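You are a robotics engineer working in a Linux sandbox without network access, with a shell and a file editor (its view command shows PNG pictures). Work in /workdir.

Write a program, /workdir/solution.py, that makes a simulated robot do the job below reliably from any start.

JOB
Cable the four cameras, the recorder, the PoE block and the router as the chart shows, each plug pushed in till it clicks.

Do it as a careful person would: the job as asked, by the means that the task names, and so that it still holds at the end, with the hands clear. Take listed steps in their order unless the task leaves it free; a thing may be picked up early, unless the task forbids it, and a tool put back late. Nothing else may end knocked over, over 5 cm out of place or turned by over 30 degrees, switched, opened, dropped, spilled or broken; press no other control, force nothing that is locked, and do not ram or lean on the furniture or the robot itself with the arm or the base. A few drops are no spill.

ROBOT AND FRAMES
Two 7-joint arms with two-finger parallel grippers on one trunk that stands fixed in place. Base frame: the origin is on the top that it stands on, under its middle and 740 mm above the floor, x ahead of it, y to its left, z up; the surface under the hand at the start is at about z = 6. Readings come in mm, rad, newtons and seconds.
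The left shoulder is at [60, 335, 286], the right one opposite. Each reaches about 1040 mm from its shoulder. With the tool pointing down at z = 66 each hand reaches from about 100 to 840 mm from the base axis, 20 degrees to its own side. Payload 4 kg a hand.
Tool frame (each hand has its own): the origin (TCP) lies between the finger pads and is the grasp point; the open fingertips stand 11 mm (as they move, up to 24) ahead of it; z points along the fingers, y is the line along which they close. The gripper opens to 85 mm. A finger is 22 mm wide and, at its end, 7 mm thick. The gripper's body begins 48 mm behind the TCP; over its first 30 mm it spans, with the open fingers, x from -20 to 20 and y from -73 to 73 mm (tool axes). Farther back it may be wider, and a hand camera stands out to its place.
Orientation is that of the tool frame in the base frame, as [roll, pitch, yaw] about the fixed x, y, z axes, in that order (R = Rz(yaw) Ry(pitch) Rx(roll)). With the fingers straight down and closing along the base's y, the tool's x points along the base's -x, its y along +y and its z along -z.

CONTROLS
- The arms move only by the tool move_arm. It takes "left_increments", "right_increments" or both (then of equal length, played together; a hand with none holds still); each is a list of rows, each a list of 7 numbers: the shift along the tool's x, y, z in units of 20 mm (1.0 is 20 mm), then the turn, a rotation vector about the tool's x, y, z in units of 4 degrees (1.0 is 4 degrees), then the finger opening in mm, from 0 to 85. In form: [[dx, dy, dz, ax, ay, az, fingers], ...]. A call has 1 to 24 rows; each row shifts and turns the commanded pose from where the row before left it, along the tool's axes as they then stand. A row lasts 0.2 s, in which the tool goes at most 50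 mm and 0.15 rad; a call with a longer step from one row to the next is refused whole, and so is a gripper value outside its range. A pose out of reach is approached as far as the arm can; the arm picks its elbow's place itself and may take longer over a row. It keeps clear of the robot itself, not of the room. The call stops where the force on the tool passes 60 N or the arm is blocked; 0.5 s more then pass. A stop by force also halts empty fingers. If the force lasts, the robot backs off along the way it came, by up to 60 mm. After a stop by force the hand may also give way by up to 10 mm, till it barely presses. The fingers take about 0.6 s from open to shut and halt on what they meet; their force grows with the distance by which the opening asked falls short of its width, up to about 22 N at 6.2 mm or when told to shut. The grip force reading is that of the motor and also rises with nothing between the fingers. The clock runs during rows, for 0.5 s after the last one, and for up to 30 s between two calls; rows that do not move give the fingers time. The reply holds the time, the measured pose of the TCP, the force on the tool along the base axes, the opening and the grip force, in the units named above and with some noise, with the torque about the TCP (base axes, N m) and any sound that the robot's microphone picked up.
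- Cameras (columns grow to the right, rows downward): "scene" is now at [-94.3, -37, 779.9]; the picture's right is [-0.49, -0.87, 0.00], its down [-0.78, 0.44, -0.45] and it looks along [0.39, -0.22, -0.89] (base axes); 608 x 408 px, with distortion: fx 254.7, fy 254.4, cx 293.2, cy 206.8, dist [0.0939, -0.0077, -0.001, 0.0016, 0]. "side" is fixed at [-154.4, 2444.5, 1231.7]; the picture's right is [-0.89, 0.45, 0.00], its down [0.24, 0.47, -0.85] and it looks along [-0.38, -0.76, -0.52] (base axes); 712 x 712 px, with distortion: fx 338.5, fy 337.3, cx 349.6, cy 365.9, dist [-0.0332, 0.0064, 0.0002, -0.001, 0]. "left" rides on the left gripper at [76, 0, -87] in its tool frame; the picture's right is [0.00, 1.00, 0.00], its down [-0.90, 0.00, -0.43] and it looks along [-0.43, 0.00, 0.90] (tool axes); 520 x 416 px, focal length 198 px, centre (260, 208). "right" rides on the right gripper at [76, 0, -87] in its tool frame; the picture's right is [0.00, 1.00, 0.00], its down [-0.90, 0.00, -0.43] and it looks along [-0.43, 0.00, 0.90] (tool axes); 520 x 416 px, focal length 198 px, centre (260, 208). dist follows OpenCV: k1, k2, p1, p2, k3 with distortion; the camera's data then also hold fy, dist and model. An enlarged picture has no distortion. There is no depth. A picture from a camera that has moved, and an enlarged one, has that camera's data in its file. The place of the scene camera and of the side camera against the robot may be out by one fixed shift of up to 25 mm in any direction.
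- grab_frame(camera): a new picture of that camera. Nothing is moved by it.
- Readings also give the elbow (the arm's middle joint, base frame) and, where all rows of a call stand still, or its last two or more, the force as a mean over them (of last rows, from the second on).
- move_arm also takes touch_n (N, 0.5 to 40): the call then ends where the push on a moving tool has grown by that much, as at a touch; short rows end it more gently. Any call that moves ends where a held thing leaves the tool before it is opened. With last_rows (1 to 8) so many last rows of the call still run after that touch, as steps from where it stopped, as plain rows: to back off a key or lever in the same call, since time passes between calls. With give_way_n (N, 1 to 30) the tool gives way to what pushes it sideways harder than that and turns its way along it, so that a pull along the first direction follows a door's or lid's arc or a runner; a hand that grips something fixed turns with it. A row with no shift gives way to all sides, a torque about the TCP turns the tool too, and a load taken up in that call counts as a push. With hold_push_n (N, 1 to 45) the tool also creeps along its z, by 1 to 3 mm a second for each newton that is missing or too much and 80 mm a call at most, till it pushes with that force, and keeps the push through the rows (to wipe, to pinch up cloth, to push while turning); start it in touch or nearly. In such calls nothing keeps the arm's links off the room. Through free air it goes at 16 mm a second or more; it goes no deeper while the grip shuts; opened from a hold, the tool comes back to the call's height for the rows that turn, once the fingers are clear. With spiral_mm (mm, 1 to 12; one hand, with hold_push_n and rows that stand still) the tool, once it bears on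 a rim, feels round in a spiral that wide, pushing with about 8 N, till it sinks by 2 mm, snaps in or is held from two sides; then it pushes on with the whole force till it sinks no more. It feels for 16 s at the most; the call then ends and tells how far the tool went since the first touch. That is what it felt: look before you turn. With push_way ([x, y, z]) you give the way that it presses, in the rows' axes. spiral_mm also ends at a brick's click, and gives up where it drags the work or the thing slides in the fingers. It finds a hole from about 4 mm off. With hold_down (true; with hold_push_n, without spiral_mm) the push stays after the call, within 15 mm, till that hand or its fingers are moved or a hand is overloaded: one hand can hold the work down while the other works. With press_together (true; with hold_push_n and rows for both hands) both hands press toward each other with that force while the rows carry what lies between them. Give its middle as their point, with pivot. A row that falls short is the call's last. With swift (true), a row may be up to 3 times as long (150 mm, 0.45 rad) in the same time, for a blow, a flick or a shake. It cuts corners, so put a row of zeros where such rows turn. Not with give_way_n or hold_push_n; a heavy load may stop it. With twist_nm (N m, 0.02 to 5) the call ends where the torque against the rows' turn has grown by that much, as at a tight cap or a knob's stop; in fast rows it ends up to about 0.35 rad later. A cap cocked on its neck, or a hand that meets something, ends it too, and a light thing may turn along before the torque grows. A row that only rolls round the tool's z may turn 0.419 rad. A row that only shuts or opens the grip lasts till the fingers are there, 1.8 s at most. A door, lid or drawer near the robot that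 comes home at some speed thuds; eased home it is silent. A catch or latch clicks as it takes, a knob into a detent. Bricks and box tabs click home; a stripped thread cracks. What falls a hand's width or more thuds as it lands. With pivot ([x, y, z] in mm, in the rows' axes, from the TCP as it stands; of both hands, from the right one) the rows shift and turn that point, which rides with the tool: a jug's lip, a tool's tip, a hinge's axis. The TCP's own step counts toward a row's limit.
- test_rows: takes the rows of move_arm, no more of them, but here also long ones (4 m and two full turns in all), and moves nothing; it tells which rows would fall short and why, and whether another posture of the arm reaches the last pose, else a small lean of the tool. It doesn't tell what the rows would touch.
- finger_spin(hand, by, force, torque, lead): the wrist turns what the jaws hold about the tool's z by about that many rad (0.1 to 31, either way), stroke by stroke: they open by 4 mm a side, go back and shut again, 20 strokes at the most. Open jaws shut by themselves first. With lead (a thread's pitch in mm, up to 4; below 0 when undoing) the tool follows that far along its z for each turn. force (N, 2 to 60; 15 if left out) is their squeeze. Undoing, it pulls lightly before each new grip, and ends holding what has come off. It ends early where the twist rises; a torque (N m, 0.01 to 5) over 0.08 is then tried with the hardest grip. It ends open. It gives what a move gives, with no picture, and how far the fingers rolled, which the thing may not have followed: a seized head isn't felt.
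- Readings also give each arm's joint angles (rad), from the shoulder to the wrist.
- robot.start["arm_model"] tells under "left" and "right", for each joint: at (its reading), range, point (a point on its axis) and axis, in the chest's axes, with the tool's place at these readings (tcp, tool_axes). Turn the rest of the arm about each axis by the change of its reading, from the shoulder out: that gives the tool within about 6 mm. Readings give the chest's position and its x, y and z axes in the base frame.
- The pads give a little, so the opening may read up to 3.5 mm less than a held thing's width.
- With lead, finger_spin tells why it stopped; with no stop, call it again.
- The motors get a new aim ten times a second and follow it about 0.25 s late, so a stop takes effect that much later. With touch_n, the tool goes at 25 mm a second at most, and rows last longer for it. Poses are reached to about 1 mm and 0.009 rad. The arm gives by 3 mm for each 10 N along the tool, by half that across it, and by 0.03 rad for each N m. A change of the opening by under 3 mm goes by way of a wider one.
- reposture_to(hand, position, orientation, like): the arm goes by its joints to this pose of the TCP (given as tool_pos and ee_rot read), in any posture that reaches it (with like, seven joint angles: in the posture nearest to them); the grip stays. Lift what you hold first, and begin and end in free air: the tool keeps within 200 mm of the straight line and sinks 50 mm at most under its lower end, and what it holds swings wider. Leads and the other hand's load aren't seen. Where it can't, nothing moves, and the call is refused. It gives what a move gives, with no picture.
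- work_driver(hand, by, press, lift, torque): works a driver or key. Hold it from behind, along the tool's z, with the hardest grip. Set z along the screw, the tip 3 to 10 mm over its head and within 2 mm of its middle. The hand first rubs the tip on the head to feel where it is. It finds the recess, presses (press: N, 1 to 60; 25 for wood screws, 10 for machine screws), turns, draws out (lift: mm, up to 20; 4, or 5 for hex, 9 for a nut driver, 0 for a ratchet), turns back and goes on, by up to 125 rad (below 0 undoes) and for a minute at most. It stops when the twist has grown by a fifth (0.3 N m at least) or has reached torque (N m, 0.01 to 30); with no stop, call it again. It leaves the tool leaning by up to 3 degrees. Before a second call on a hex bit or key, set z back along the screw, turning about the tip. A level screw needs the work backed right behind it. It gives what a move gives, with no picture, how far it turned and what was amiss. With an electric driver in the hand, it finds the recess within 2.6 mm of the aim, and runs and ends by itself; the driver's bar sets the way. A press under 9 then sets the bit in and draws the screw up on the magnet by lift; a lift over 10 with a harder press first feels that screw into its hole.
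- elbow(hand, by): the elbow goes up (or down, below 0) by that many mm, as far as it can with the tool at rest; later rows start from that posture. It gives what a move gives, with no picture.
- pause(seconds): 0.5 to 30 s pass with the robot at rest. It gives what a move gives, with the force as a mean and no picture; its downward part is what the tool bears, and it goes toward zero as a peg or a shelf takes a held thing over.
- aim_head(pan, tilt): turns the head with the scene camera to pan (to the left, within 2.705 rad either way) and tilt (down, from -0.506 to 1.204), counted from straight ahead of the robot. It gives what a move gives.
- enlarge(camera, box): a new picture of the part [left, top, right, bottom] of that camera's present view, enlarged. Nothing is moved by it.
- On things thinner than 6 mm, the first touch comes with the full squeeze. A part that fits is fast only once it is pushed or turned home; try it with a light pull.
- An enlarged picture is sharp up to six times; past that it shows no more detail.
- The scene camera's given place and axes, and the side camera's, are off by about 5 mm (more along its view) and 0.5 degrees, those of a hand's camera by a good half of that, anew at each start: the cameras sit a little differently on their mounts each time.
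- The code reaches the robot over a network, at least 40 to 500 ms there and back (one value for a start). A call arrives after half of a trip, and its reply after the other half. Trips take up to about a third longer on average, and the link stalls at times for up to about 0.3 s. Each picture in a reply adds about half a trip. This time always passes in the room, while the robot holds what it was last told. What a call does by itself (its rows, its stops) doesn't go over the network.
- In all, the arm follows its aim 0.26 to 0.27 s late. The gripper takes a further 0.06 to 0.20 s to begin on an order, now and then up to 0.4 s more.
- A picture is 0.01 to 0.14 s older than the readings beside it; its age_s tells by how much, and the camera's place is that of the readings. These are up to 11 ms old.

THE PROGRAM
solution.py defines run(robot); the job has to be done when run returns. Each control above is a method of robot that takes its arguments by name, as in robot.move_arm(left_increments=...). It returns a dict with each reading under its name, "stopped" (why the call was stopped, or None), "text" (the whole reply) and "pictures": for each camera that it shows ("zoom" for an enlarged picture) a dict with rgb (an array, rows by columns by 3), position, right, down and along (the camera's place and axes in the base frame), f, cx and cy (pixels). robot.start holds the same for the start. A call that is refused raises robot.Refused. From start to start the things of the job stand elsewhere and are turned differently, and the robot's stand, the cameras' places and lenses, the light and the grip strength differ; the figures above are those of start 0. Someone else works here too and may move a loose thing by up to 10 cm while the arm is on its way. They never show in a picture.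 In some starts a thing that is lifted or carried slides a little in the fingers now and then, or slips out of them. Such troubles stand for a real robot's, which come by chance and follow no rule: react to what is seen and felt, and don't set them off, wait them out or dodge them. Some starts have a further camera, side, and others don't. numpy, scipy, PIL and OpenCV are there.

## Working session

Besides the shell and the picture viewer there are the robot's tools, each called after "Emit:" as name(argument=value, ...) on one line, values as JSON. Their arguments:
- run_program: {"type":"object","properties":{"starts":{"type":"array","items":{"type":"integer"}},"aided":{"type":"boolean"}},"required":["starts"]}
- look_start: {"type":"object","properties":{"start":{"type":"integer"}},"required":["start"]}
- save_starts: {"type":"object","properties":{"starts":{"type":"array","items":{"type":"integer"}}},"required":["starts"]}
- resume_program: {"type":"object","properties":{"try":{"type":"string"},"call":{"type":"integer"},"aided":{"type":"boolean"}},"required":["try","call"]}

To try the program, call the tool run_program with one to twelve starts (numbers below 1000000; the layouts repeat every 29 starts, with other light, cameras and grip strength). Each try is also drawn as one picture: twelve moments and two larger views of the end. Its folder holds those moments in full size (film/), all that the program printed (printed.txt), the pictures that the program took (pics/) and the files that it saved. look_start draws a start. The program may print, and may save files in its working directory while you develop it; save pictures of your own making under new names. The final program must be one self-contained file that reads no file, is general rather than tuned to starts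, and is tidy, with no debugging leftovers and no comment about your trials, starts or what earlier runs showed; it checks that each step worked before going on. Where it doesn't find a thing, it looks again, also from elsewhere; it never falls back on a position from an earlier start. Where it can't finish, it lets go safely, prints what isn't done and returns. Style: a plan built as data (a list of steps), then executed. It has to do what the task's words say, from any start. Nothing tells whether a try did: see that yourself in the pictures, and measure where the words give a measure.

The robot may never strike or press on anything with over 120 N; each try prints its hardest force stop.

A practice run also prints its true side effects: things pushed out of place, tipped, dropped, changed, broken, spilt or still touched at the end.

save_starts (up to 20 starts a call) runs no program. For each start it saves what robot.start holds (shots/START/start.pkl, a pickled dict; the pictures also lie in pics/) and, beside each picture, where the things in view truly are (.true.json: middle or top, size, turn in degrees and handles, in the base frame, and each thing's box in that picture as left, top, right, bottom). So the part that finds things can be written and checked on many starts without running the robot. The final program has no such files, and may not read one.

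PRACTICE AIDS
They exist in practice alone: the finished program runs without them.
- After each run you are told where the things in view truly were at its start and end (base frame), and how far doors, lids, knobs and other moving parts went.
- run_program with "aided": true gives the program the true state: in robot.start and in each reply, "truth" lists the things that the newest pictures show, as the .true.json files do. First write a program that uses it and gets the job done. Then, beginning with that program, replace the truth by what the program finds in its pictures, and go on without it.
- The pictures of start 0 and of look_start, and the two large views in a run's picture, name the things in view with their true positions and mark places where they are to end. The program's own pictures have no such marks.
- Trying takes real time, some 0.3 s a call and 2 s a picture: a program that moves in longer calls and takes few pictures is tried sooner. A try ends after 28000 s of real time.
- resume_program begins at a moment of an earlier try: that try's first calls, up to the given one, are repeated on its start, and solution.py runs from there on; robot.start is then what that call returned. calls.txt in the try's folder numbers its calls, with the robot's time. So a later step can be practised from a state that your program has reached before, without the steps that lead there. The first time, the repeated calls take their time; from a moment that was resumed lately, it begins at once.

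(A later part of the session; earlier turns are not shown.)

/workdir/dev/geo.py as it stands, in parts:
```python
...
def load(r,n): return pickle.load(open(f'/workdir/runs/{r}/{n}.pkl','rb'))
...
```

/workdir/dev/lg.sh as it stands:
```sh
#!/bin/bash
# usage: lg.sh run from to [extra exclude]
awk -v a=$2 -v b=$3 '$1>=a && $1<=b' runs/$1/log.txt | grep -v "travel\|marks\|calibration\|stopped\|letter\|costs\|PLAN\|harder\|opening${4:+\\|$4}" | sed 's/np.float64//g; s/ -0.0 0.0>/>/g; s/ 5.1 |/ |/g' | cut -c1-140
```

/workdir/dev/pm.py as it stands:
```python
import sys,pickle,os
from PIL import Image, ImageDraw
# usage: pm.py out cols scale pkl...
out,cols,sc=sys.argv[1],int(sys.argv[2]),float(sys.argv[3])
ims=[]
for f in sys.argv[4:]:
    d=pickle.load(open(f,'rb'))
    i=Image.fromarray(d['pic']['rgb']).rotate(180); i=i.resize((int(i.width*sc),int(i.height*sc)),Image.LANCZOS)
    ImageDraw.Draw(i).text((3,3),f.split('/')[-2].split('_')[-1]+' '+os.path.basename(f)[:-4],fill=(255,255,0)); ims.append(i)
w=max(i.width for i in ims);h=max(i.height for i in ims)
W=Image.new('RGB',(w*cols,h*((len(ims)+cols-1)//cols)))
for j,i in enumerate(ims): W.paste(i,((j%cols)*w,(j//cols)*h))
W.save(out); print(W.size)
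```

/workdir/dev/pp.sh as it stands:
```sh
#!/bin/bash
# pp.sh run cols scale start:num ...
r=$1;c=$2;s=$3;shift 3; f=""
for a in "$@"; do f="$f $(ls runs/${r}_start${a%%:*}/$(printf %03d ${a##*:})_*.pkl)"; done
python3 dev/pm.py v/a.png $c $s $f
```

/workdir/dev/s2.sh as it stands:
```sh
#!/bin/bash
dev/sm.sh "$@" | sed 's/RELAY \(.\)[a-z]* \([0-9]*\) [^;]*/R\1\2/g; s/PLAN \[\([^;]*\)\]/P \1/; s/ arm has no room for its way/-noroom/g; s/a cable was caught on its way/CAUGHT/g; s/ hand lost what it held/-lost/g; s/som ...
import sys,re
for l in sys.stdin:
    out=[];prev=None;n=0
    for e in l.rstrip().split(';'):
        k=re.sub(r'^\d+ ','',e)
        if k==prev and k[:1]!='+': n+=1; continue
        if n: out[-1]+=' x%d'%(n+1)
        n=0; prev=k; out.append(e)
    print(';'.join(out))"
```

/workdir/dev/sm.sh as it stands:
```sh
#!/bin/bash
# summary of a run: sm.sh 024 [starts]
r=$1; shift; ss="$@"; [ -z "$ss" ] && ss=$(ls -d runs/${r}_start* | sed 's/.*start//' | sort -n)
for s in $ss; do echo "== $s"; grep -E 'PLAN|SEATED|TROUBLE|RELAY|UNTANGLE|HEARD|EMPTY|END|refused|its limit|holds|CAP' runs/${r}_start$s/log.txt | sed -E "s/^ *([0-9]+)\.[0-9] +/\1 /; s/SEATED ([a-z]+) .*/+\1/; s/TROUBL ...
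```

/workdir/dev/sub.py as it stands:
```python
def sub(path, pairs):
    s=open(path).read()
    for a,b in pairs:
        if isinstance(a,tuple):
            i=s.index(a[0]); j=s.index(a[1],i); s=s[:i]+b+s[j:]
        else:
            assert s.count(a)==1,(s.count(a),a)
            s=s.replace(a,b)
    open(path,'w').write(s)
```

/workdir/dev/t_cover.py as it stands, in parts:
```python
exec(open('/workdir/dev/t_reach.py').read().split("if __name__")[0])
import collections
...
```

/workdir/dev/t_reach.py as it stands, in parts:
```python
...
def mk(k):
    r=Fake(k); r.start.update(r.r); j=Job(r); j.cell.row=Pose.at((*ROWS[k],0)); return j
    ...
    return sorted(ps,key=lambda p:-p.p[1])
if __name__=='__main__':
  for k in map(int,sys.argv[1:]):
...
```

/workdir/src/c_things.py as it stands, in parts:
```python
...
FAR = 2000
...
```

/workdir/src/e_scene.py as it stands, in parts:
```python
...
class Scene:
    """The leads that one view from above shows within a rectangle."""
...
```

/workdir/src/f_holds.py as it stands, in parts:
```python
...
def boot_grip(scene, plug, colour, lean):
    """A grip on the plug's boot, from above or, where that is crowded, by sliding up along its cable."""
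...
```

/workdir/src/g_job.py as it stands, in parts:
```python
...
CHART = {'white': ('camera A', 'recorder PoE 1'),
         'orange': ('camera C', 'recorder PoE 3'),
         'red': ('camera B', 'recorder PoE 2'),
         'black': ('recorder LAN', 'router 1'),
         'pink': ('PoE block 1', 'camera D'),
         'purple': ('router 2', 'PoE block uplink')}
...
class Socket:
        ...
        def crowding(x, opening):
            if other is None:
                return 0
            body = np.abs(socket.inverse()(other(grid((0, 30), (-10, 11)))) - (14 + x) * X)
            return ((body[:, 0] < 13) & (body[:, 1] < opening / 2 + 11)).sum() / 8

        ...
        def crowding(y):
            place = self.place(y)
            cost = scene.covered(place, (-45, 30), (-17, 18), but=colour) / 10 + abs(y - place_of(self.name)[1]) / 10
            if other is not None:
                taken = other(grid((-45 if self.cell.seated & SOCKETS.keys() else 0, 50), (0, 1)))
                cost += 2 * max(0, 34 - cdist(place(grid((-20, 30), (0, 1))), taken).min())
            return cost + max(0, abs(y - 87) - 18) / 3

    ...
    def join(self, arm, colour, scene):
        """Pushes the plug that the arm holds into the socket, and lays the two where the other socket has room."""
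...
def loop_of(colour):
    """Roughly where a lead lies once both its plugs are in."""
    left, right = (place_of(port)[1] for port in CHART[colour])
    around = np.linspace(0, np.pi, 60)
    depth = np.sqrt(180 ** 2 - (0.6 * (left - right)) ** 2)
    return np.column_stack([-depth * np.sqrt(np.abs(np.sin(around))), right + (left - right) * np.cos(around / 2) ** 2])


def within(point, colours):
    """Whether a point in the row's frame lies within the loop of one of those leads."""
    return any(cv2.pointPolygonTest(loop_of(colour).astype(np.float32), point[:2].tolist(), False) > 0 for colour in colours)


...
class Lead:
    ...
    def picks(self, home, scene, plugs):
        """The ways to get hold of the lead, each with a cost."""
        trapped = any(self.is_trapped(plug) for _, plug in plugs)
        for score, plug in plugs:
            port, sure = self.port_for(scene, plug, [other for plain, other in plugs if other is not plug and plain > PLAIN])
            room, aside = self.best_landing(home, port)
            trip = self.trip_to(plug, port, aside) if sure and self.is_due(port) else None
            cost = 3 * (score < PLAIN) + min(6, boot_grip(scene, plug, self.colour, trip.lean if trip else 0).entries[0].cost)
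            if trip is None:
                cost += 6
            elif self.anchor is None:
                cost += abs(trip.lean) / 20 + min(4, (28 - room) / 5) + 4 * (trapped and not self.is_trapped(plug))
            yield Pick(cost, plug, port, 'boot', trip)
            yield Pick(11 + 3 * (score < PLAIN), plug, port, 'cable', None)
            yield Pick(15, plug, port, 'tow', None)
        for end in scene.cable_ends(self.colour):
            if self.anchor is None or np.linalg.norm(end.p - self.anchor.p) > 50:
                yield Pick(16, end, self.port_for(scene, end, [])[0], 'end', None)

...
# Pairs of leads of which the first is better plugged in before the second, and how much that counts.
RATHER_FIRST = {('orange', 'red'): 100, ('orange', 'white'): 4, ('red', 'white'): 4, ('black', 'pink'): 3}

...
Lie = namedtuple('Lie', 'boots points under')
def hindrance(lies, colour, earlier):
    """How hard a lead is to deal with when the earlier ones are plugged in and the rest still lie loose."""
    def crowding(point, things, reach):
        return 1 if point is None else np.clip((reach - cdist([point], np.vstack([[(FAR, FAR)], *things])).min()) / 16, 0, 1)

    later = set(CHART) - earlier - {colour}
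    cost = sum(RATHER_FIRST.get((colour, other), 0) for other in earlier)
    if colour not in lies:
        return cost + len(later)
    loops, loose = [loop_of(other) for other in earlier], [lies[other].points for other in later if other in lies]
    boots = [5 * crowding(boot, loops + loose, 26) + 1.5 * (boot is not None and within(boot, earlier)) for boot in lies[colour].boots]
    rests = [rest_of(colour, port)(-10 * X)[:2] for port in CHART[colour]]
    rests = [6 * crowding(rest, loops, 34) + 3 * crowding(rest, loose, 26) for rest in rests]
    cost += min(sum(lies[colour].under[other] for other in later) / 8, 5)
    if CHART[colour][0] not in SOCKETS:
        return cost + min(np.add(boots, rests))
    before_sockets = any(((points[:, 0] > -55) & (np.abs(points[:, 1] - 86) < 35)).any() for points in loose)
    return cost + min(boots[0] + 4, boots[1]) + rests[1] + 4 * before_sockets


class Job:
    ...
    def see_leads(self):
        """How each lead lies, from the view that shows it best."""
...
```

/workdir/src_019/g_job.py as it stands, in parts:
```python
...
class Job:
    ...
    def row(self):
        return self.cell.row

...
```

```bash
cd /workdir
awk '$1>=920 && $1<=950 || $1>=1925 && $1<=1963' runs/032_start55/log.txt | grep -av steered | sed 's/force on changed.*got//' | cut -c1-150; dev/lg.sh 032_start55 1600 1925 "steered\|inspect\|LEEWAY\|reposture\|poke" | cut -c1-110
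```

```text
 927.0    stopped right  <372.6 55.5 40.7 | -179.9 0.7 179.9> [-0.3, -0.8, 2.0]
 927.0 TROUBLE a cable was caught on its way
 930.7    stopped right  <346.1 56.5 41.0 | -180.0 0.9 179.9> [0.7, -1.6, 2.8]
 937.8 ADVANCE white ['camera A', 'recorder PoE 1'] call 416
 937.8    travel right <370.0 -330.0 380.0 | 90.0 -0.0 180.0> cost 6.5
 944.0    travel left <329.6 155.1 290.0 | 180.0 -0.0 180.0> cost 0.03
 945.1    HEARD thud
1926.3 take right 3.4 [-0.75, -1.2, -0.25] [0.1, -0.5, 0.2] 2.0
1944.6 ADVANCE white ['recorder PoE 1'] call 857
1944.6    travel right <370.0 -330.0 380.0 | 90.0 -0.0 180.0> cost 14.44
1949.1    SHORT right <314.6 -20.6 242.0 | 131.9 0.0 179.9> <308.7 10.7 224.4 | 131.0 -2.1 -179.9> [-1.57, -0.53, -2.08, 1.69, 2.62, -1.23, -1.23]
1949.1 TROUBLE the right hand did not get where it was sent
1949.1    travel right <329.9 -376.9 290.0 | 180.0 -0.0 180.0> cost 10.9
1953.3    SHORT right <310.8 -28.0 230.9 | 135.9 -1.9 180.0> <312.8 -45.7 233.9 | 139.2 0.6 -176.7> [-1.58, -0.47, -2.05, 1.74, 2.74, -1.25, -1.07]
1953.3 TROUBLE the right hand did not get where it was sent
1953.3    travel right <329.7 -106.9 290.0 | 180.0 -0.0 180.0> cost 7.27
1957.6    stopped right force on passed its limit at 65 N ; commanded pose is now measured one <313.4 -34.7 234.2 | 159.8 -1.4 -176.8> [4.9, 21.7, -22
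1957.6 TROUBLE the right hand did not get where it was sent
1957.6    travel right <370.0 -330.0 380.0 | 90.0 -0.0 180.0> cost 6.27
1959.9    stopped right force on passed its limit at 66 N ; commanded pose is now measured one <313.8 -32.7 234.5 | 147.8 -4.7 -177.7> [4.0, 22.7, -23
1959.9 TROUBLE the right hand did not get where it was sent
1959.9 ADVANCE white ['recorder PoE 1'] call 863
1959.9    travel right <370.0 -330.0 380.0 | 90.0 -0.0 180.0> cost 7.45
1961.1    HEARD thud, thud, thud
1605.1 #111 held_white
1605.1 held white <-0.6 -0.2 -0.4 | 0.0 -2.5 0.0> 0.65 0.82 front 3.29
1621.2 SEATED white camera A
1621.2 ADVANCE white ['recorder PoE 1'] call 703
1639.4 #112 survey
1639.4 plugs white [(0.73, <-27.3 90.5 5.0 | 1.7>)]
1639.4 pick 3.42 recorder PoE 1 <-27.3 90.5 5.0 | 1.7> boot ('left', 0)
1643.6 #113 above_white
1646.2 #114 behind_white
1646.2 entry 0.7300000190734863 28 0
1657.3 take left 16.0 [0.43, -1.03, 0.22] [0.7, -0.1, 0.9] 6.4
1657.3 TROUBLE the fingers did not shut on the thing as they should
1664.2 ADVANCE white ['recorder PoE 1'] call 725
1666.1 #115 survey
1666.1 plugs white [(0.73, <-4.7 89.1 5.0 | 2.7>)]
1666.1 pick 6 recorder PoE 1 <-4.7 89.1 5.0 | 2.7> boot ('left', 0)
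1670.4 #116 above_white
1672.8 #117 behind_white
1672.8 entry 4.010000228881836 28 0
1677.7 touched [-0.03, -1.01, 2.25]
1680.6 take left 13.9 [-0.63, -1.71, 3.85] [-0.3, 0.5, 0.8] 2.1
1683.3 #118 held_white
1683.3 held white <-0.5 -0.4 1.3 | 0.5 5.0 0.8> 0.73 0.89 front 2.79
1693.3 #119 held_white
1693.3 held white <-0.4 0.0 0.6 | 0.2 0.1 0.9> 0.75 0.86 front 3.16
1719.7 #120 held_white
1719.7 held white <-0.6 0.1 0.5 | -0.1 0.4 0.5> 0.74 0.89 front 3.78
1745.6 #121 held_white
1745.6 held white <-0.7 -0.0 0.1 | -0.1 0.2 0.5> 0.75 0.9 front 4.53
1770.2 #122 held_white
1770.2 held white <-0.0 0.0 0.7 | -0.1 -0.1 0.4> 0.74 0.9 front 4.55
1793.7 TROUBLE the plug did not click
1805.9 ADVANCE white ['recorder PoE 1'] call 783
1808.0 #123 survey
1808.0 plugs white []
1819.4 #124 survey
1819.4 plugs white []
1832.0 #125 survey
1832.0 plugs white []
1832.0 pick 16 recorder PoE 1 <-3.0 69.9 5.0 | -11.4> end None
1845.6 #126 above_white
1845.6 TOW right 0 <-104.8 114.2 5.0 | -46.8> [-91.28, 10.56, -0.0]
1854.4 entry 0 24 0
1860.4 take right 0.0 [-0.47, -0.27, 0.85] [0.9, 0.3, -0.9] 2.1
1860.4 TROUBLE the fingers did not shut on the thing as they should
1868.1 ADVANCE white ['recorder PoE 1'] call 815
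1882.3 #127 survey
1882.3 plugs white []
1894.2 #128 survey
1894.2 plugs white []
1905.8 #129 survey
1905.8 plugs white []
1905.8 pick 16 recorder PoE 1 <-4.0 48.9 5.0 | -13.0> end None
1917.6 #130 above_white
1917.6 RELAY right 5 0.0 to <-101.5 120.3 5.0 | -20.0> recorder PoE 1
1920.3 entry 0 16 0
```

```bash
cd /workdir; dev/pp.sh 032 4 0.62 55:112 55:114 55:116 55:119 55:123 55:126 55:130 55:131 52:69 52:71 52:72 52:73; dev/lg.sh 032_start55 1693 1720 | grep poke | cut -c1-100;  dev/lg.sh 032_start55 1575 1622 | cut -c1-120; grep -a stopped runs/032_start55/log.txt | awk '$1>1926 && $1<1945' | cut -c1-30,130-220
```

```text
(1288, 771)
1697.8 poke [0.0, 0.0] [2.5, 0.14, -1.02] [-1.1, -0.2, -0.3] 0
1701.0 poke [0.0, 0.2] [2.65, 0.46, 0.15] [-1.7, -0.4, -0.1] 0
1704.2 poke [-0.4, 0.2] [2.55, -0.2, 0.05] [-1.1, 0.2, -0.6] 0
1707.4 poke [0.0, 1.0] [2.55, -0.46, -0.45] [-0.9, -0.6, 0.3] 0
1710.8 poke [0.0, 1.0] [2.61, 0.27, 0.94] [-0.6, -0.2, -0.5] 0
1714.0 poke [-0.6, 1.0] [2.51, -0.5, 0.24] [-0.6, -0.2, -0.2] 0
1717.4 poke [-0.4, 1.4] [2.5, -0.79, 2.38] [-0.2, -0.1, 0.3] 0
1577.6    steered right [0.7, 0.09, -0.0, 1.68, 0.15, 1.22, 2.39] [0.08, -0.0, 0.09, 0.0, -0.01, -0.0, 0.01]
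1605.1 #111 held_white
1605.1 held white <-0.6 -0.2 -0.4 | 0.0 -2.5 0.0> 0.65 0.82 front 3.29
1609.5 poke [0.0, 0.0] [-0.56, 0.12, -0.02] [-1.5, 0.0, 1.1] 0
1612.3 poke [0.0, 0.8] [-0.53, 0.66, 0.62] [-0.8, 0.7, 1.0] 0
1616.9 poke [-0.2, -0.8] [11.8, -0.15, -0.89] [-0.3, 0.2, 0.8] 1
1621.2 SEATED white camera A
1621.2 ADVANCE white ['recorder PoE 1'] call 703
```

View /workdir/v/a.png

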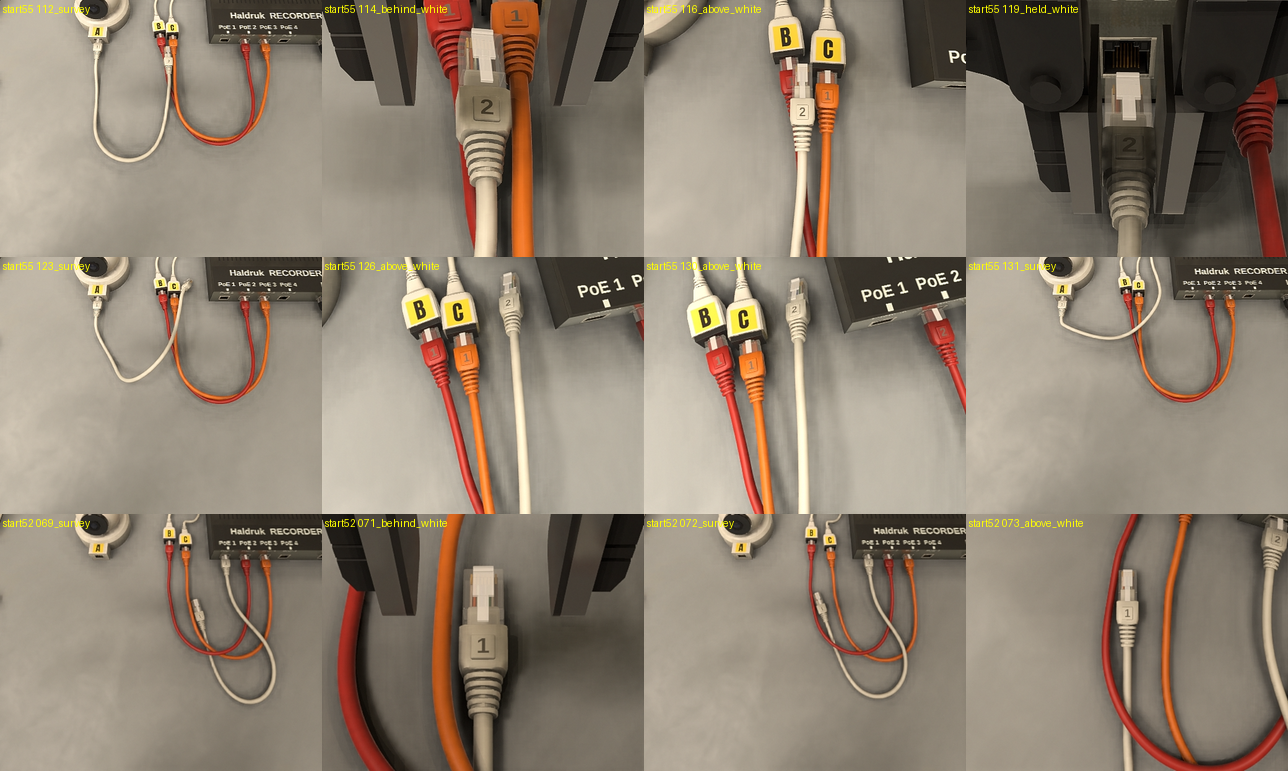

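```bash
cd /workdir; cat > dev/t_depth.py <<'E'
import glob,re,numpy as np,sys
rows=[]
for d in sorted(sum((glob.glob(f'/workdir/runs/{r}_start*') for r in sys.argv[1:]),[])):
    P=[]; sock=False
    for l in open(d+'/log.txt',errors='ignore'):
        w=l.split()
        if len(w)<2: continue
        if w[1]=='opening': P=[]; sock=False
        if w[1]=='notch': P=[]; sock=True
        if w[1]=='poke' and not sock:
            v=[float(x) for x in re.findall(r'-?\d+\.?\d*',l)]
            if v[3]>6:
                if P: rows.append((np.median(P),len(P),v[3],v[4],v[5],d[-11:],v[0]))
                P=[]
            else:
                P.append(v[3])
                if len(P)==7: rows.append((np.median(P),7,np.nan,np.nan,np.nan,d[-11:],v[0]))
rows.sort()
A=np.array([r[:5] for r in rows]); print(len(A),np.percentile(A[:,0],[2,10,50,90,98]))
for lo,hi in((-9,-1.5),(-1.5,-.8),(-.8,-.4),(-.4,0),(0,.4),(.4,1),(1,9)):
    k=(A[:,0]>=lo)&(A[:,0]<hi); print(lo,hi,k.sum(),'fail',np.isnan(A[k,4]).sum(),'z',np.nanmean(A[k,4]).round(2),np.nanstd(A[k,4]).round(2),'pokes',A[k,1].mean().round(1))
for r in rows[:5]+rows[-16:]: print(np.round(r[:5],1),*r[5:])
E
python3 dev/t_depth.py 030 031 032 2>/dev/null; dev/lg.sh 032_start68 1120 1200 "steered\|LEEWAY\|reposture\|poke" | cut -c1-110
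```

```text
184 [-2.7791 -0.69    0.115   0.8635  1.4136]
-9 -1.5 6 fail 3 z 1.74 0.77 pokes 5.5
-1.5 -0.8 7 fail 0 z -0.04 0.75 pokes 1.4
-0.8 -0.4 32 fail 3 z -0.46 0.4 pokes 2.6
-0.4 0 39 fail 3 z -0.72 0.44 pokes 2.8
0 0.4 38 fail 6 z -0.94 0.42 pokes 3.3
0.4 1 50 fail 12 z -0.9 0.8 pokes 3.7
1 9 12 fail 6 z -0.8 0.94 pokes 4.9
[-7.9  7.   nan  nan  nan] 032_start43 454.8
[-7.4  7.   nan  nan  nan] 032_start43 470.6
[-5.6  5.   6.7  0.3  2.8] 032_start43 489.2
[-3.4  7.   nan  nan  nan] 032_start43 1594.9
[-2.5  2.   9.8 -0.1  1.3] 030_start14 1198.7
[0.9 7.  nan nan nan] /030_start9 1179.8
[ 1.   1.  13.1 -0.1 -1.4] 030_start19 919.6
[ 1.  7. nan nan nan] /030_start5 917.1
[ 1.   1.  13.6 -0.6 -0. ] 031_start39 217.2
[ 1.   4.  13.4 -0.2 -1.7] 030_start23 1346.6
[ 1.   4.  13.1 -0.1  1. ] 030_start13 1337.5
[ 1.  7. nan nan nan] /030_start2 1064.5
[ 1.1  4.  13.1 -0.  -0.9] /030_start2 1084.3
[1.2 7.  nan nan nan] 031_start29 720.9
[1.3 7.  nan nan nan] 032_start55 1792.4
[1.3 7.  nan nan nan] 032_start55 1768.1
[ 1.4  1.  13.2 -0.3 -1. ] 030_start21 630.6
[ 1.4  3.  13.7 -0.3 -1.8] 030_start23 1870.2
[ 1.6  1.  12.1  0.1 -0.3] 031_start45 672.2
[1.9 7.  nan nan nan] 032_start55 1743.5
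[2.6 7.  nan nan nan] 032_start55 1717.4
1121.1 #79 survey
1121.1 plugs pink []
1131.9 #80 survey
1131.9 plugs pink [(0.61, <-52.7 -282.2 4.3 | -19.9>)]
1131.9 pick 6.0 PoE block 1 <-52.7 -282.2 4.3 | -19.9> boot ('right', 0)
1151.0 #81 above_pink
1153.8 #82 behind_pink
1153.8 inspect pink <-52.3 -282.7 3.8 | -19.7 -0.2 0.6> 0.7 0.54 0.68
1153.8 entry 8.069999694824219 19 0
1158.4 touched [0.4, 0.65, 12.62]
1161.1 TROUBLE something lay in the fingers' way
1167.6 ADVANCE pink ['PoE block 1', 'camera D'] call 451
1180.4 #83 survey
1180.4 plugs pink []
1189.6 #84 survey
1189.6 plugs pink [(0.61, <-53.4 -283.6 4.3 | -21.3>)]
1189.6 pick 10.5 PoE block 1 <-53.4 -283.6 4.3 | -21.3> boot ('right', -10)
1196.9 #85 above_pink
1199.8 #86 behind_pink
1199.8 inspect pink <-53.2 -283.5 4.1 | -20.7 0.5 0.2> 0.7 0.6 0.7
1199.8 entry 7.340000152587891 19 0
```

```bash
cd /workdir; cat > /tmp/a.py <<'E'
import glob,re,numpy as np,sys
for want in (False,True):
  rows=[]
  for d in sorted(glob.glob('/workdir/runs/03[0-2]_start*')):
    n=0; sock=False
    for l in open(d+'/log.txt',errors='ignore'):
        w=l.split()
        if len(w)<2: continue
        if w[1]=='ADVANCE': n=0
        if w[1] in('opening','notch'): sock=w[1]=='notch'
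        if w[1] in('poke','probe') and sock==want:
            v=[float(x) for x in re.findall(r'-?\d+\.?\d*',l)]; n+=(w[1]=='probe')==sock
            if v[3]>8: rows.append((n,*v[1:6]))
  A=np.array(rows); print('sock',want,len(A),'pokes',np.bincount(A[:,0].astype(int)),A[:,0].mean())
  print(' asked y,z',A[:,1:3].mean(0).round(2),A[:,1:3].std(0).round(2),' final d,y,z',A[:,3:].mean(0).round(2),A[:,3:].std(0).round(2),np.polyfit(A[:,3],A[:,5],1).round(2),np.corrcoef(A[:,3],A[:,5])[0,1].round(2))
E
python3 /tmp/a.py; dev/pp.sh 032 4 0.62 68:11 68:80 68:82 68:89 43:160 43:163 43:165 43:166; ls runs/032_start43 | sed -n '160,215p' | sed 's/.pkl//' | tr '\n' ' '
```

```text
sock False 352 pokes [  0 192  48  32  26  15  11   5  10   4   1   1   3   0   1   0   1   1
   0   0   0   0   0   0   0   0   0   0   1] 2.590909090909091
 asked y,z [-0.02 -0.17] [0.16 0.49]  final d,y,z [12.14 -0.05 -0.63] [0.57 0.21 0.56] [-0.49  5.36] -0.5
sock True 71 pokes [ 0 45 12  9  0  0  2  0  1  2] 1.8873239436619718
 asked y,z [-0.02 -0.01] [0.1  0.25]  final d,y,z [11.92  0.03 -0.13] [0.71 0.3  0.47] [ 0.04 -0.59] 0.06
(1288, 514)
160_survey 161_survey 162_above_purple 163_behind_purple 164_survey 165_survey 166_above_purple 167_behind_purple 168_held_purple 169_held_purple 170_survey 171_above_purple 172_behind_purple 173_held_purple 174_held_purple 175_survey 176_survey 177_above_black 178_behind_black 179_held_black 180_held_black 181_survey 182_above_black 183_behind_black 184_survey 185_above_black 186_behind_black 187_held_black 188_held_black 189_held_black 190_survey 191_survey 192_above_pink 193_behind_pink 194_survey 195_survey 196_survey 197_survey 198_above_pink 199_survey 200_survey 201_survey 202_survey 203_above_pink 204_survey 205_survey 206_above_red 207_survey 208_survey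 209_above_red 210_survey 211_survey 212_survey 213_survey 214_above_pink 215_behind_pink 
```

View /workdir/v/a.png

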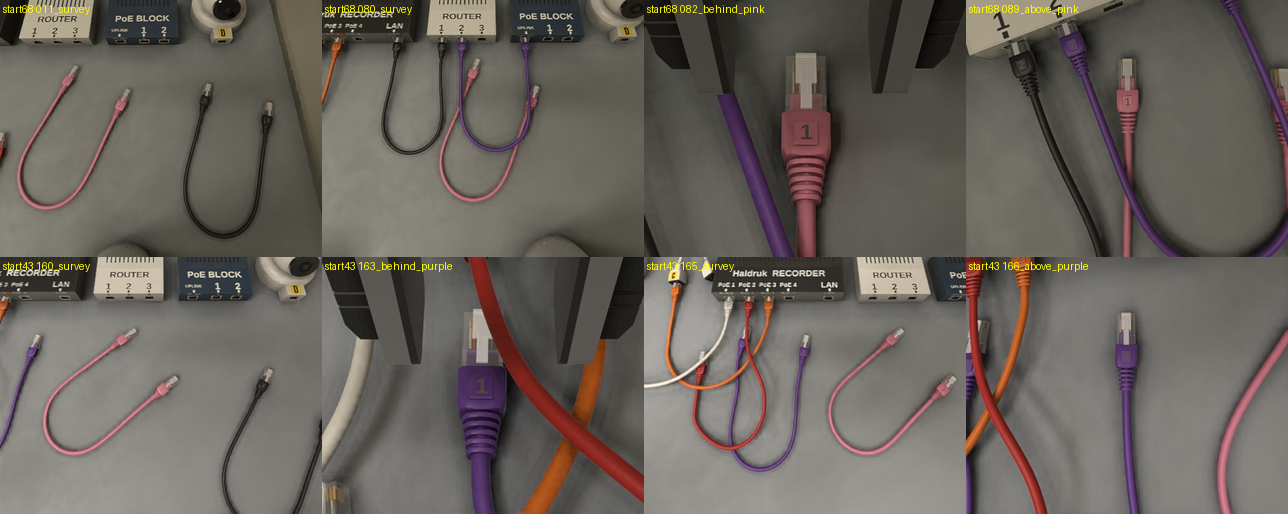

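```bash
cd /workdir; cat > dev/t_plan.py <<'E'
exec(open('/workdir/dev/t_reach.py').read().split("if __name__")[0])
from multiprocessing import Pool
def lies_from(d):
    k=int(d.split('start')[1])%29; j=mk(k); fs=sorted(glob.glob(d+'/*_survey.pkl'))[:3]
    vs=[load(f) for f in fs]; j.cell.row=vs[0].row
    def survey(spot):
        v=vs.pop(0); m=v.row([*spot,0]); return Scene(v,v.row,m[:2]-(190,250),m[:2]+(190,250),1.0)
    j.cell.survey=survey
    return k,{c:tuple(l) for c,l in j.see_leads().items()}
try: L=pickle.load(open('/workdir/dev/lies.pkl','rb'))
except Exception:
    D={int(d.split('start')[1])%29:d for d in sorted(glob.glob('/workdir/runs/03[0-2]_start*'))}
    L=dict(Pool(2).map(lies_from,list(D.values()))); pickle.dump(L,open('/workdir/dev/lies.pkl','wb'))
for k in sorted(L):
    lies={c:Lie(*l) for c,l in L[k].items()}
    costs = {(colour, earlier): hindrance(lies, colour, earlier) for colour in CHART for count in range(len(CHART)) for earlier in map(frozenset, itertools.combinations(set(CHART) - {colour}, count))}
    order = min(itertools.permutations(CHART), key=lambda order: sum(costs[colour, frozenset(order[:i])] for i, colour in enumerate(order)))
    def info(c,e):
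        if c not in lies: return '?'
        P=np.vstack([[(FAR,FAR)],*[loop_of(o) for o in e]])
        return ','.join('?' if b is None else '*'*sum(within(b,[o]) for o in e)+str(int(min(99,cdist([b],P).min()))) for b in lies[c].boots).replace('99','-')
    print(k,' '.join(f'{c[:3]} {costs[c,frozenset(order[:i])]:.0f}({info(c,order[:i])})' for i,c in enumerate(order)))
E
python3 - <<'E'
exec(open('/workdir/dev/sub.py').read())
sub('/workdir/src/g_job.py',[
("RATHER_FIRST = {('orange', 'red'): 100, ('orange', 'white'): 4, ('red', 'white'): 4, ('black', 'pink'): 3}",
 "RATHER_FIRST = {('orange', 'red'): 100, ('orange', 'white'): 4, ('white', 'red'): 6, ('black', 'pink'): 2}"),
("""    boots = [5 * crowding(boot, loops + loose, 26) + 1.5 * (boot is not None and within(boot, earlier)) for boot in lies[colour].boots]
""","""    boots = [max(9 * crowding(boot, loops, 35), 5 * crowding(boot, loose, 26)) for boot in lies[colour].boots]
    cost += sum(within(boot, [other]) for boot in lies[colour].boots if boot is not None for other in earlier) ** 2
"""),
("min(6, boot_grip(scene","min(9, boot_grip(scene"),
])
E
time python3 dev/t_plan.py
```

```text
0 whi 3(-,-) ora 4(46,41) pin 0(-,-) red 5(-,-) pur 0(3,94) bla 5(*54,30)
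1 whi 0(-,-) ora 4(11,40) red 10(-,-) pur 0(84,-) bla 0(-,-) pin 1(*37,41)
2 ora 4(-,-) whi 4(21,*49) red 5(-,-) pur 1(*7,78) bla 0(-,-) pin 1(*42,48)
3 pur 4(-,-) ora 0(-,-) whi 1(*38,45) red 5(81,90) bla 0(92,-) pin 6(14,*25)
4 whi 0(-,-) ora 4(38,60) red 5(-,-) pur 4(**9,50) bla 0(-,-) pin 1(*23,48)
5 pur 0(-,-) ora 0(-,-) whi 0(?,68) red 6(-,-) bla 0(53,-) pin 4(*5,*45)
6 ora 0(-,-) whi 6(*66,25) pin 1(-,-) red 5(-,46) pur 0(77,-) bla 3(*52,39)
7 pin 2(-,-) pur 0(-,-) ora 0(-,-) whi 7(*65,25) red 10(79,*16) bla 3(*35,56)
8 pur 0(-,-) ora 0(-,-) whi 1(*25,52) red 10(83,*9) bla 2(-,-) pin 1(*37,23)
9 ora 7(-,-) whi 1(20,*60) red 5(-,-) pur 1(*15,75) bla 0(98,-) pin 1(*49,42)
10 ora 5(-,-) whi 1(16,*51) red 5(73,-) pin 0(-,-) pur 0(2,93) bla 3(*30,60)
11 ora 0(-,-) whi 1(*7,62) red 11(-,-) pur 0(4,94) bla 0(-,-) pin 1(*43,48)
12 whi 0(-,-) ora 6(24,*33) red 5(41,-) pin 0(-,-) pur 1(*13,76) bla 7(*47,28)
13 ora 0(-,-) whi 1(*3,35) red 5(-,-) pur 1(90,-) bla 0(79,-) pin 6(16,*26)
14 whi 0(-,-) ora 9(78,*12) red 10(-,-) pur 4(**4,58) bla 0(-,-) pin 1(*34,52)
15 ora 0(-,-) whi 9(*57,25) red 6(-,-) pin 0(-,-) pur 1(*11,80) bla 4(32,32)
16 whi 2(?,-) pin 0(-,-) pur 1(*29,36) ora 5(30,*51) red 5(35,74) bla 3(*19,55)
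17 ora 0(-,-) whi 1(*46,47) red 5(-,-) pur 1(*6,85) bla 0(59,-) pin 1(*19,61)
18 ora 0(-,-) whi 1(*56,38) red 6(-,-) pur 1(*7,90) bla 0(-,-) pin 1(*43,26)
19 ora 0(-,-) whi 1(*36,43) red 6(-,-) pur 0(71,-) bla 2(12,-) pin 1(*41,50)
20 pur 0(-,-) ora 0(-,-) whi 1(41,*40) red 8(85,30) bla 0(-,-) pin 1(*22,68)
21 ora 0(-,-) whi 1(*25,36) pin 0(-,-) red 5(-,-) pur 1(*12,69) bla 3(11,*44)
22 ora 0(-,-) whi 3(*53,38) red 5(-,-) pur 1(*13,77) bla 0(-,-) pin 1(*45,44)
23 ora 0(-,-) whi 4(*42,34) red 5(-,-) pur 1(*7,81) bla 0(-,-) pin 1(*26,54)
24 pin 0(-,-) pur 3(-,-) ora 0(-,-) whi 2(*20,39) red 9(-,22) bla 3(7,*56)
25 pur 0(-,-) ora 0(-,-) whi 4(25,*29) red 5(54,63) bla 0(-,-) pin 1(*39,42)
26 pur 0(-,-) ora 0(-,-) whi 1(*44,47) red 10(97,10) bla 0(96,-) pin 4(*9,*41)
27 ora 0(-,-) whi 1(32,*56) red 6(29,-) pur 0(70,-) bla 0(-,-) pin 1(*21,70)
28 ora 0(-,-) whi 4(*23,35) red 5(-,-) pur 1(*11,71) bla 0(-,-) pin 1(*31,58)
real	0m58.161s
user	1m36.121s
sys	0m6.155s
```

```bash
cd /workdir; for d in runs/028_start* runs/03[0-2]_start*; do echo "${d#runs/} $(grep -a PLAN $d/log.txt | grep -o "'[a-z][a-z][a-z]" | tr -d "'" | tr '\n' ' ')"; done | awk '{k=$2" "$3" "$4" "$5" "$6" "$7; a[k]=a[k]" "$1} END{for(k in a) print k, a[k]}' | sed 's/_start/:/g' | sort; dev/s2.sh 030 | sed 's/[0-9]* +[a-z]*;//g' | cut -c1-330 | paste - - ; dev/s2.sh 031 | sed 's/[0-9]* +[a-z]*;//g' | cut -c1-430 | paste - - | grep '!'
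```

```text
bla pur ora whi pin red  030:5
ora red bla pur whi pin  031:37 032:55
ora red pur whi bla pin  030:23 031:44 032:51 032:52 032:57
ora whi pin red pur bla  030:21 031:64
ora whi pur red bla pin  031:45
ora whi red bla pur pin  028:27 030:27
ora whi red pur bla pin  028:13 028:17 028:19 030:13 030:14 030:17 030:19 030:2 030:4 031:39 031:40 031:47 032:33 032:42 032:43 032:46 032:48 032:68
pin pur ora whi red bla  032:53
pur ora whi bla pin red  028:5
pur ora whi red bla pin  031:32 031:49 032:54
pur ora whi red pin bla  028:7 030:7
whi ora pin red pur bla  028:14 028:21 031:29
whi ora pur red bla pin  031:30
whi ora red pin pur bla  028:10 028:2 028:4 028:9 031:41
whi ora red pur bla pin  030:9
== 2	129 P orange 4.0 white 4.2 red 9.4 purple 0.0 black 0.0 pink 0.0;325 ! CAUGHT;1451 END [];
== 4	115 P orange 0.0 white 2.2 red 9.4 purple 0.0 black 0.0 pink 0.0;1132 END [];
== 5	126 P black 0.0 purple 0.0 orange 0.0 white 0.0 pink 1.5 red 9.4;1282 END [];
== 7	138 P purple 0.0 orange 0.0 white 0.3 red 14.1 pink 0.0 black 3.0;649 Rr13 x2;1285 END [];
== 9	136 P white 4.0 orange 4.0 red 9.4 purple 0.0 black 0.0 pink 0.0;664 ! red-sitsbad;1268 END [];
== 13	125 P orange 0.0 white 0.0 red 9.4 purple 1.0 black 0.0 pink 1.8;268 HEARD thud;308 ! C does not sit well in fingers;1181 Rr13;1341 holds [11.63 0.02 1.3] [2.2 -0.1 0.2] 0;1433 END [];
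== 14	149 P orange 0.0 white 4.5 red 13.9 purple 0.0 black 0.2 pink 0.0;1236 ! pink-gone;1273 Rr13;1541 END [];
== 17	136 P orange 0.0 white 0.0 red 9.4 purple 0.0 black 0.0 pink 0.0;265 ! right-noroom;331 HEARD thud;376 ! C does not sit well in fingers;814 ! B lay on its side;1097 Rr13;1318 ! noreach-pink plug x6;1515 ! pink-nolay;1545 ! noreach-pink plug x5;1637 END [pink to PoE block 1 pink to camera D];
== 19	137 P orange 0.0 white 0.0 red 9.5 purple 0.0 black 2.4 pink 0.0;263 ! orange-sitsbad x2;1247 ! noreach-orange plug x10;1358 END [orange to camera C];
== 21	148 P orange 0.0 white 0.0 pink 0.2 red 9.4 purple 0.0 black 4.5;1129 ! black-sitsbad;1319 END [];
== 23	133 P orange 0.0 red 5.5 purple 0.0 white 6.0 black 0.0 pink 0.0;323 ! hand could not lean over C;396 ! hand has no room at C;460 stopped left force on passed its limit at 60 N ; commanded pose is now measured one <459.2 255.7 45.5 | 17;462 ! hand has no room at C;528 stopped left force on passed its limit at 60 N ; commanded po
== 27	149 P orange 0.0 white 1.5 red 9.6 black 0.0 purple 0.0 pink 0.0;452 ! left-lost;1275 END [];
== 29	154 P white 3.0 orange 4.0 pink 0.0 red 9.4 purple 0.0 black 3.0;250 ! inway;276 ! white-gone;310 Rr13;469 ! right-lost;888 holds [11.32 0.08 0.81] [1.3 0.6 0.9] 0;993 ! CAUGHT x2;1653 END [];
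== 37	161 P orange 0.0 red 5.4 black 2.4 purple 1.5 white 6.0 pink 0.9;319 ! left-lost;1356 END [];
== 39	143 P orange 4.7 white 1.5 red 9.4 purple 0.0 black 0.0 pink 2.5;221 holds [12.78 0.04 -0.65] [-0.3 -0.8 -3.9] 1;596 HEARD thud;596 ! left-lost;1229 ! inway x2;1311 Rr5;1323 ! inway x2;1416 Rr5;1430 ! inway x2;1543 Rr5;1777 END [];
== 45	124 P orange 1.0 white 3.9 purple 1.5 red 9.4 black 0.0 pink 0.9;250 ! inway;406 ! inway x2;676 holds [12.56 0.02 -0.03] [0.6 -0.2 0.9] 0;706 ! right-lost;998 ! inway;1025 Rr13;1412 END [];
== 47	134 P orange 0.0 white 0.0 red 10.3 purple 0.0 black 0.0 pink 0.0;593 holds [12.66 -0.17 -0.31] [7.2 0.9 -4.9] 1;764 ! CAUGHT;1237 END [];
```

```bash
cd /workdir; cat > /tmp/a.py <<'E'
import glob,re,numpy as np,sys
rows=[]
for d in sorted(glob.glob('/workdir/runs/%s_start*'%sys.argv[1])):
    n=0; sock=False
    for l in open(d+'/log.txt',errors='ignore'):
        w=l.split()
        if len(w)<2: continue
        if w[1]=='ADVANCE': n=0
        if w[1] in('opening','notch'): sock=w[1]=='notch'
        if w[1]=='poke' and not sock:
            v=[float(x) for x in re.findall(r'-?\d+\.?\d*',l)]; n+=1; rows.append((n,*v[1:6]))
A=np.array(rows); ok=A[:,3]>8
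print('first',ok[A[:,0]==1].mean(),'miss hit-asked z',(A[~ok,5]-A[~ok,2]).mean(),(A[~ok,5]-A[~ok,2]).std(),'first miss hit z',np.percentile(A[~ok&(A[:,0]==1),5],[10,50,90]))
for lo in np.arange(-1.7,1.4,.4):
    k=(A[:,0]>1)&(A[:,2]>lo)&(A[:,2]<=lo+.4); print(round(lo+.2,1),k.sum(),ok[k].mean().round(2))
E
python3 /tmp/a.py '03[0-2]' 2>/dev/null; cp /tmp/a.py dev/t_poke.py; cat src/a_base.py | head -150
```

```text
first 0.5423728813559322 miss hit-asked z -0.2024013157894737 0.6491967380810773 first miss hit z [-1.149 -0.315  0.516]
-1.5 23 0.57
-1.1 60 0.47
-0.7 47 0.4
-0.3 66 0.39
0.1 153 0.32
0.5 127 0.12
0.9 91 0.07
1.3 23 0.04
"""Cables four cameras, a recorder, a PoE block and a router with six patch leads.

The hand cameras find everything. Lengths are in mm and, unless said otherwise, angles in degrees.
A thing's own frame has x along the way a plug goes in, y to the left and z up.
"""
import itertools
import pickle  #dev
import re
import time  #dev
from collections import namedtuple
from contextlib import suppress

import cv2
import numpy as np
from scipy import ndimage
from scipy.optimize import least_squares
from scipy.spatial.distance import cdist
from scipy.spatial.transform import Rotation

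X, Y, Z = np.eye(3)
DOWN = np.diag([-1.0, 1.0, -1.0])
LOG = []  #dev
def note(*a):  #dev
    with open('log.txt', 'a') as f:  #dev
        print('%6.1f' % (LOG[0].reply['time'] if LOG else 0), *[np.round(x, 2).tolist() if isinstance(x, (np.ndarray, float, np.floating)) else x for x in a], file=f)  #dev

def keep(view, name, **more):  #dev
    keep.n = getattr(keep, 'n', 0) + 1  #dev
    note('#%d' % keep.n, name)  #dev
    row = LOG[0].row  #dev
    pickle.dump(dict(view.kept, row=row and (row.p, row.R), truth=LOG[0].reply.get('truth'), time=LOG[0].reply['time'], **more), open('%03d_%s.pkl' % (keep.n, name.replace(' ', '')), 'wb'))  #dev


class Trouble(Exception):
    """A step didn't work; the plan may try it again."""


# ---------------------------------------------------------------- geometry

def turn(axis, degrees):
    return Rotation.from_rotvec(np.radians(degrees) * np.asarray(axis, float)).as_matrix()


def angle_of(R):
    return np.degrees(np.arccos(np.clip((np.trace(R) - 1) / 2, -1, 1)))


def wrapped(degrees):
    return (degrees + 180) % 360 - 180


class Pose:
    def __init__(self, p=(0, 0, 0), R=np.eye(3)):
        self.p, self.R = np.array(p, float), R
    def __repr__(self):  #dev
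        return '<%.1f %.1f %.1f | %.1f %.1f %.1f>' % (*self.p, *self.angles)  #dev

    @staticmethod
    def at(p, heading=0.0, dip=0.0, roll=0.0):
        return Pose(p, Rotation.from_euler('ZYX', [heading, dip, roll], degrees=True).as_matrix())

    @property
    def angles(self):
        """Heading, dip (nose down) and roll."""
        R = self.R
        return np.degrees([np.arctan2(R[1, 0], R[0, 0]), -np.arcsin(np.clip(R[2, 0], -1, 1)),
                           np.arctan2(R[2, 1], R[2, 2])])

    @property
    def heading(self):
        return self.angles[0]

    def __mul__(self, other):
        return Pose(self.p + self.R @ other.p, self.R @ other.R)

    def __call__(self, points):
        return self.p + np.asarray(points, float) @ self.R.T

    def inverse(self):
        return Pose(-self.R.T @ self.p, self.R.T)

    def moved(self, x=0.0, y=0.0, z=0.0):
        """Shifted along the base's axes."""
        return Pose(self.p + [x, y, z], self.R)

    def ahead(self, x=0.0, y=0.0, z=0.0):
        """Shifted along its own axes."""
        return Pose(self([x, y, z]), self.R)

    def at_height(self, z):
        return self.moved(z=z - self.p[2])

    def level(self):
        return Pose.at(self.p, self.heading)

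    def between(self, goal, part):
        swing = Rotation.from_matrix(self.R.T @ goal.R).as_rotvec()
        return Pose(self.p + (goal.p - self.p) * part, self.R @ Rotation.from_rotvec(swing * part).as_matrix())

    def nearest_towards(self, goal, pose):
        """The pose on the line to the goal that is nearest to the given one."""
        way = goal.p - self.p
        return self.between(goal, (pose.p - self.p) @ way / max(way @ way, 1e-6))

    def towards(self, goal, mm, degrees):
        """Even steps to the goal, none longer than mm or degrees."""
        swing = Rotation.from_matrix(self.R.T @ goal.R).as_rotvec()
        n = int(np.ceil(max(np.linalg.norm(goal.p - self.p) / mm, np.degrees(np.linalg.norm(swing)) / degrees, 1e-6)))
        parts = np.arange(1, n + 1) / n
        turns = Rotation.from_rotvec(np.outer(parts, swing)).as_matrix()
        return [Pose(self.p + (goal.p - self.p) * u, self.R @ r) for u, r in zip(parts, turns)]


def hand_at(p, heading=0.0, lean=0.0):
    """The fingers point down, or by lean along the heading; the camera trails behind them."""
    return Pose(p, turn(Z, heading) @ turn(Y, -lean) @ DOWN)


SWIVELS = np.radians(np.arange(-64, 65, 4))   # of the elbow from its top, about the line from shoulder to wrist


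def turned_then_bent(turns, bends):
    """Rotations about z and then about the new y, for arrays of angles (rad)."""
    a, b, c, d = np.cos(turns), np.sin(turns), np.cos(bends), np.sin(bends)
    return np.stack([a * c, -b, a * d, b * c, a, b * d, -d, 0 * a, c], -1).reshape(*a.shape, 3, 3)


class Chain:
    """An arm's kinematics, from the robot's own model of it."""

    def __init__(self, model, chest):
        self.at = np.array(model['at'])
        self.low, self.high = np.array(model['range']).T
        self.axes = np.array(model['axis'], float)
        self.axes /= np.linalg.norm(self.axes, axis=1)[:, None]
        self.points = np.vstack([model['point'], model['tcp']]) + chest
        self.tool = Rotation.from_matrix(np.array(model['tool_axes']).T).as_matrix()
        points, axes, upright = self.forward(np.zeros(7))
        self.signs, self.upright = np.sign(axes.sum(1)), upright.R
        self.shoulder = np.append(points[0, :2], points[1, 2])
        self.lengths = np.diff(points[1::2, 2])
        self.cranks = np.diff(points[0:5:2, 1])   # how far upper arm and forearm are set off sideways

    def forward(self, q):
        """The joints' points and axes, and the tool's pose."""
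        R, t, points, axes = np.eye(3), np.zeros(3), [], []
        turns = Rotation.from_rotvec(self.axes * (q - self.at)[:, None]).as_matrix()
        for axis, point, r in zip(self.axes, self.points, turns):
            points.append(R @ point + t)
            axes.append(R @ axis)
```

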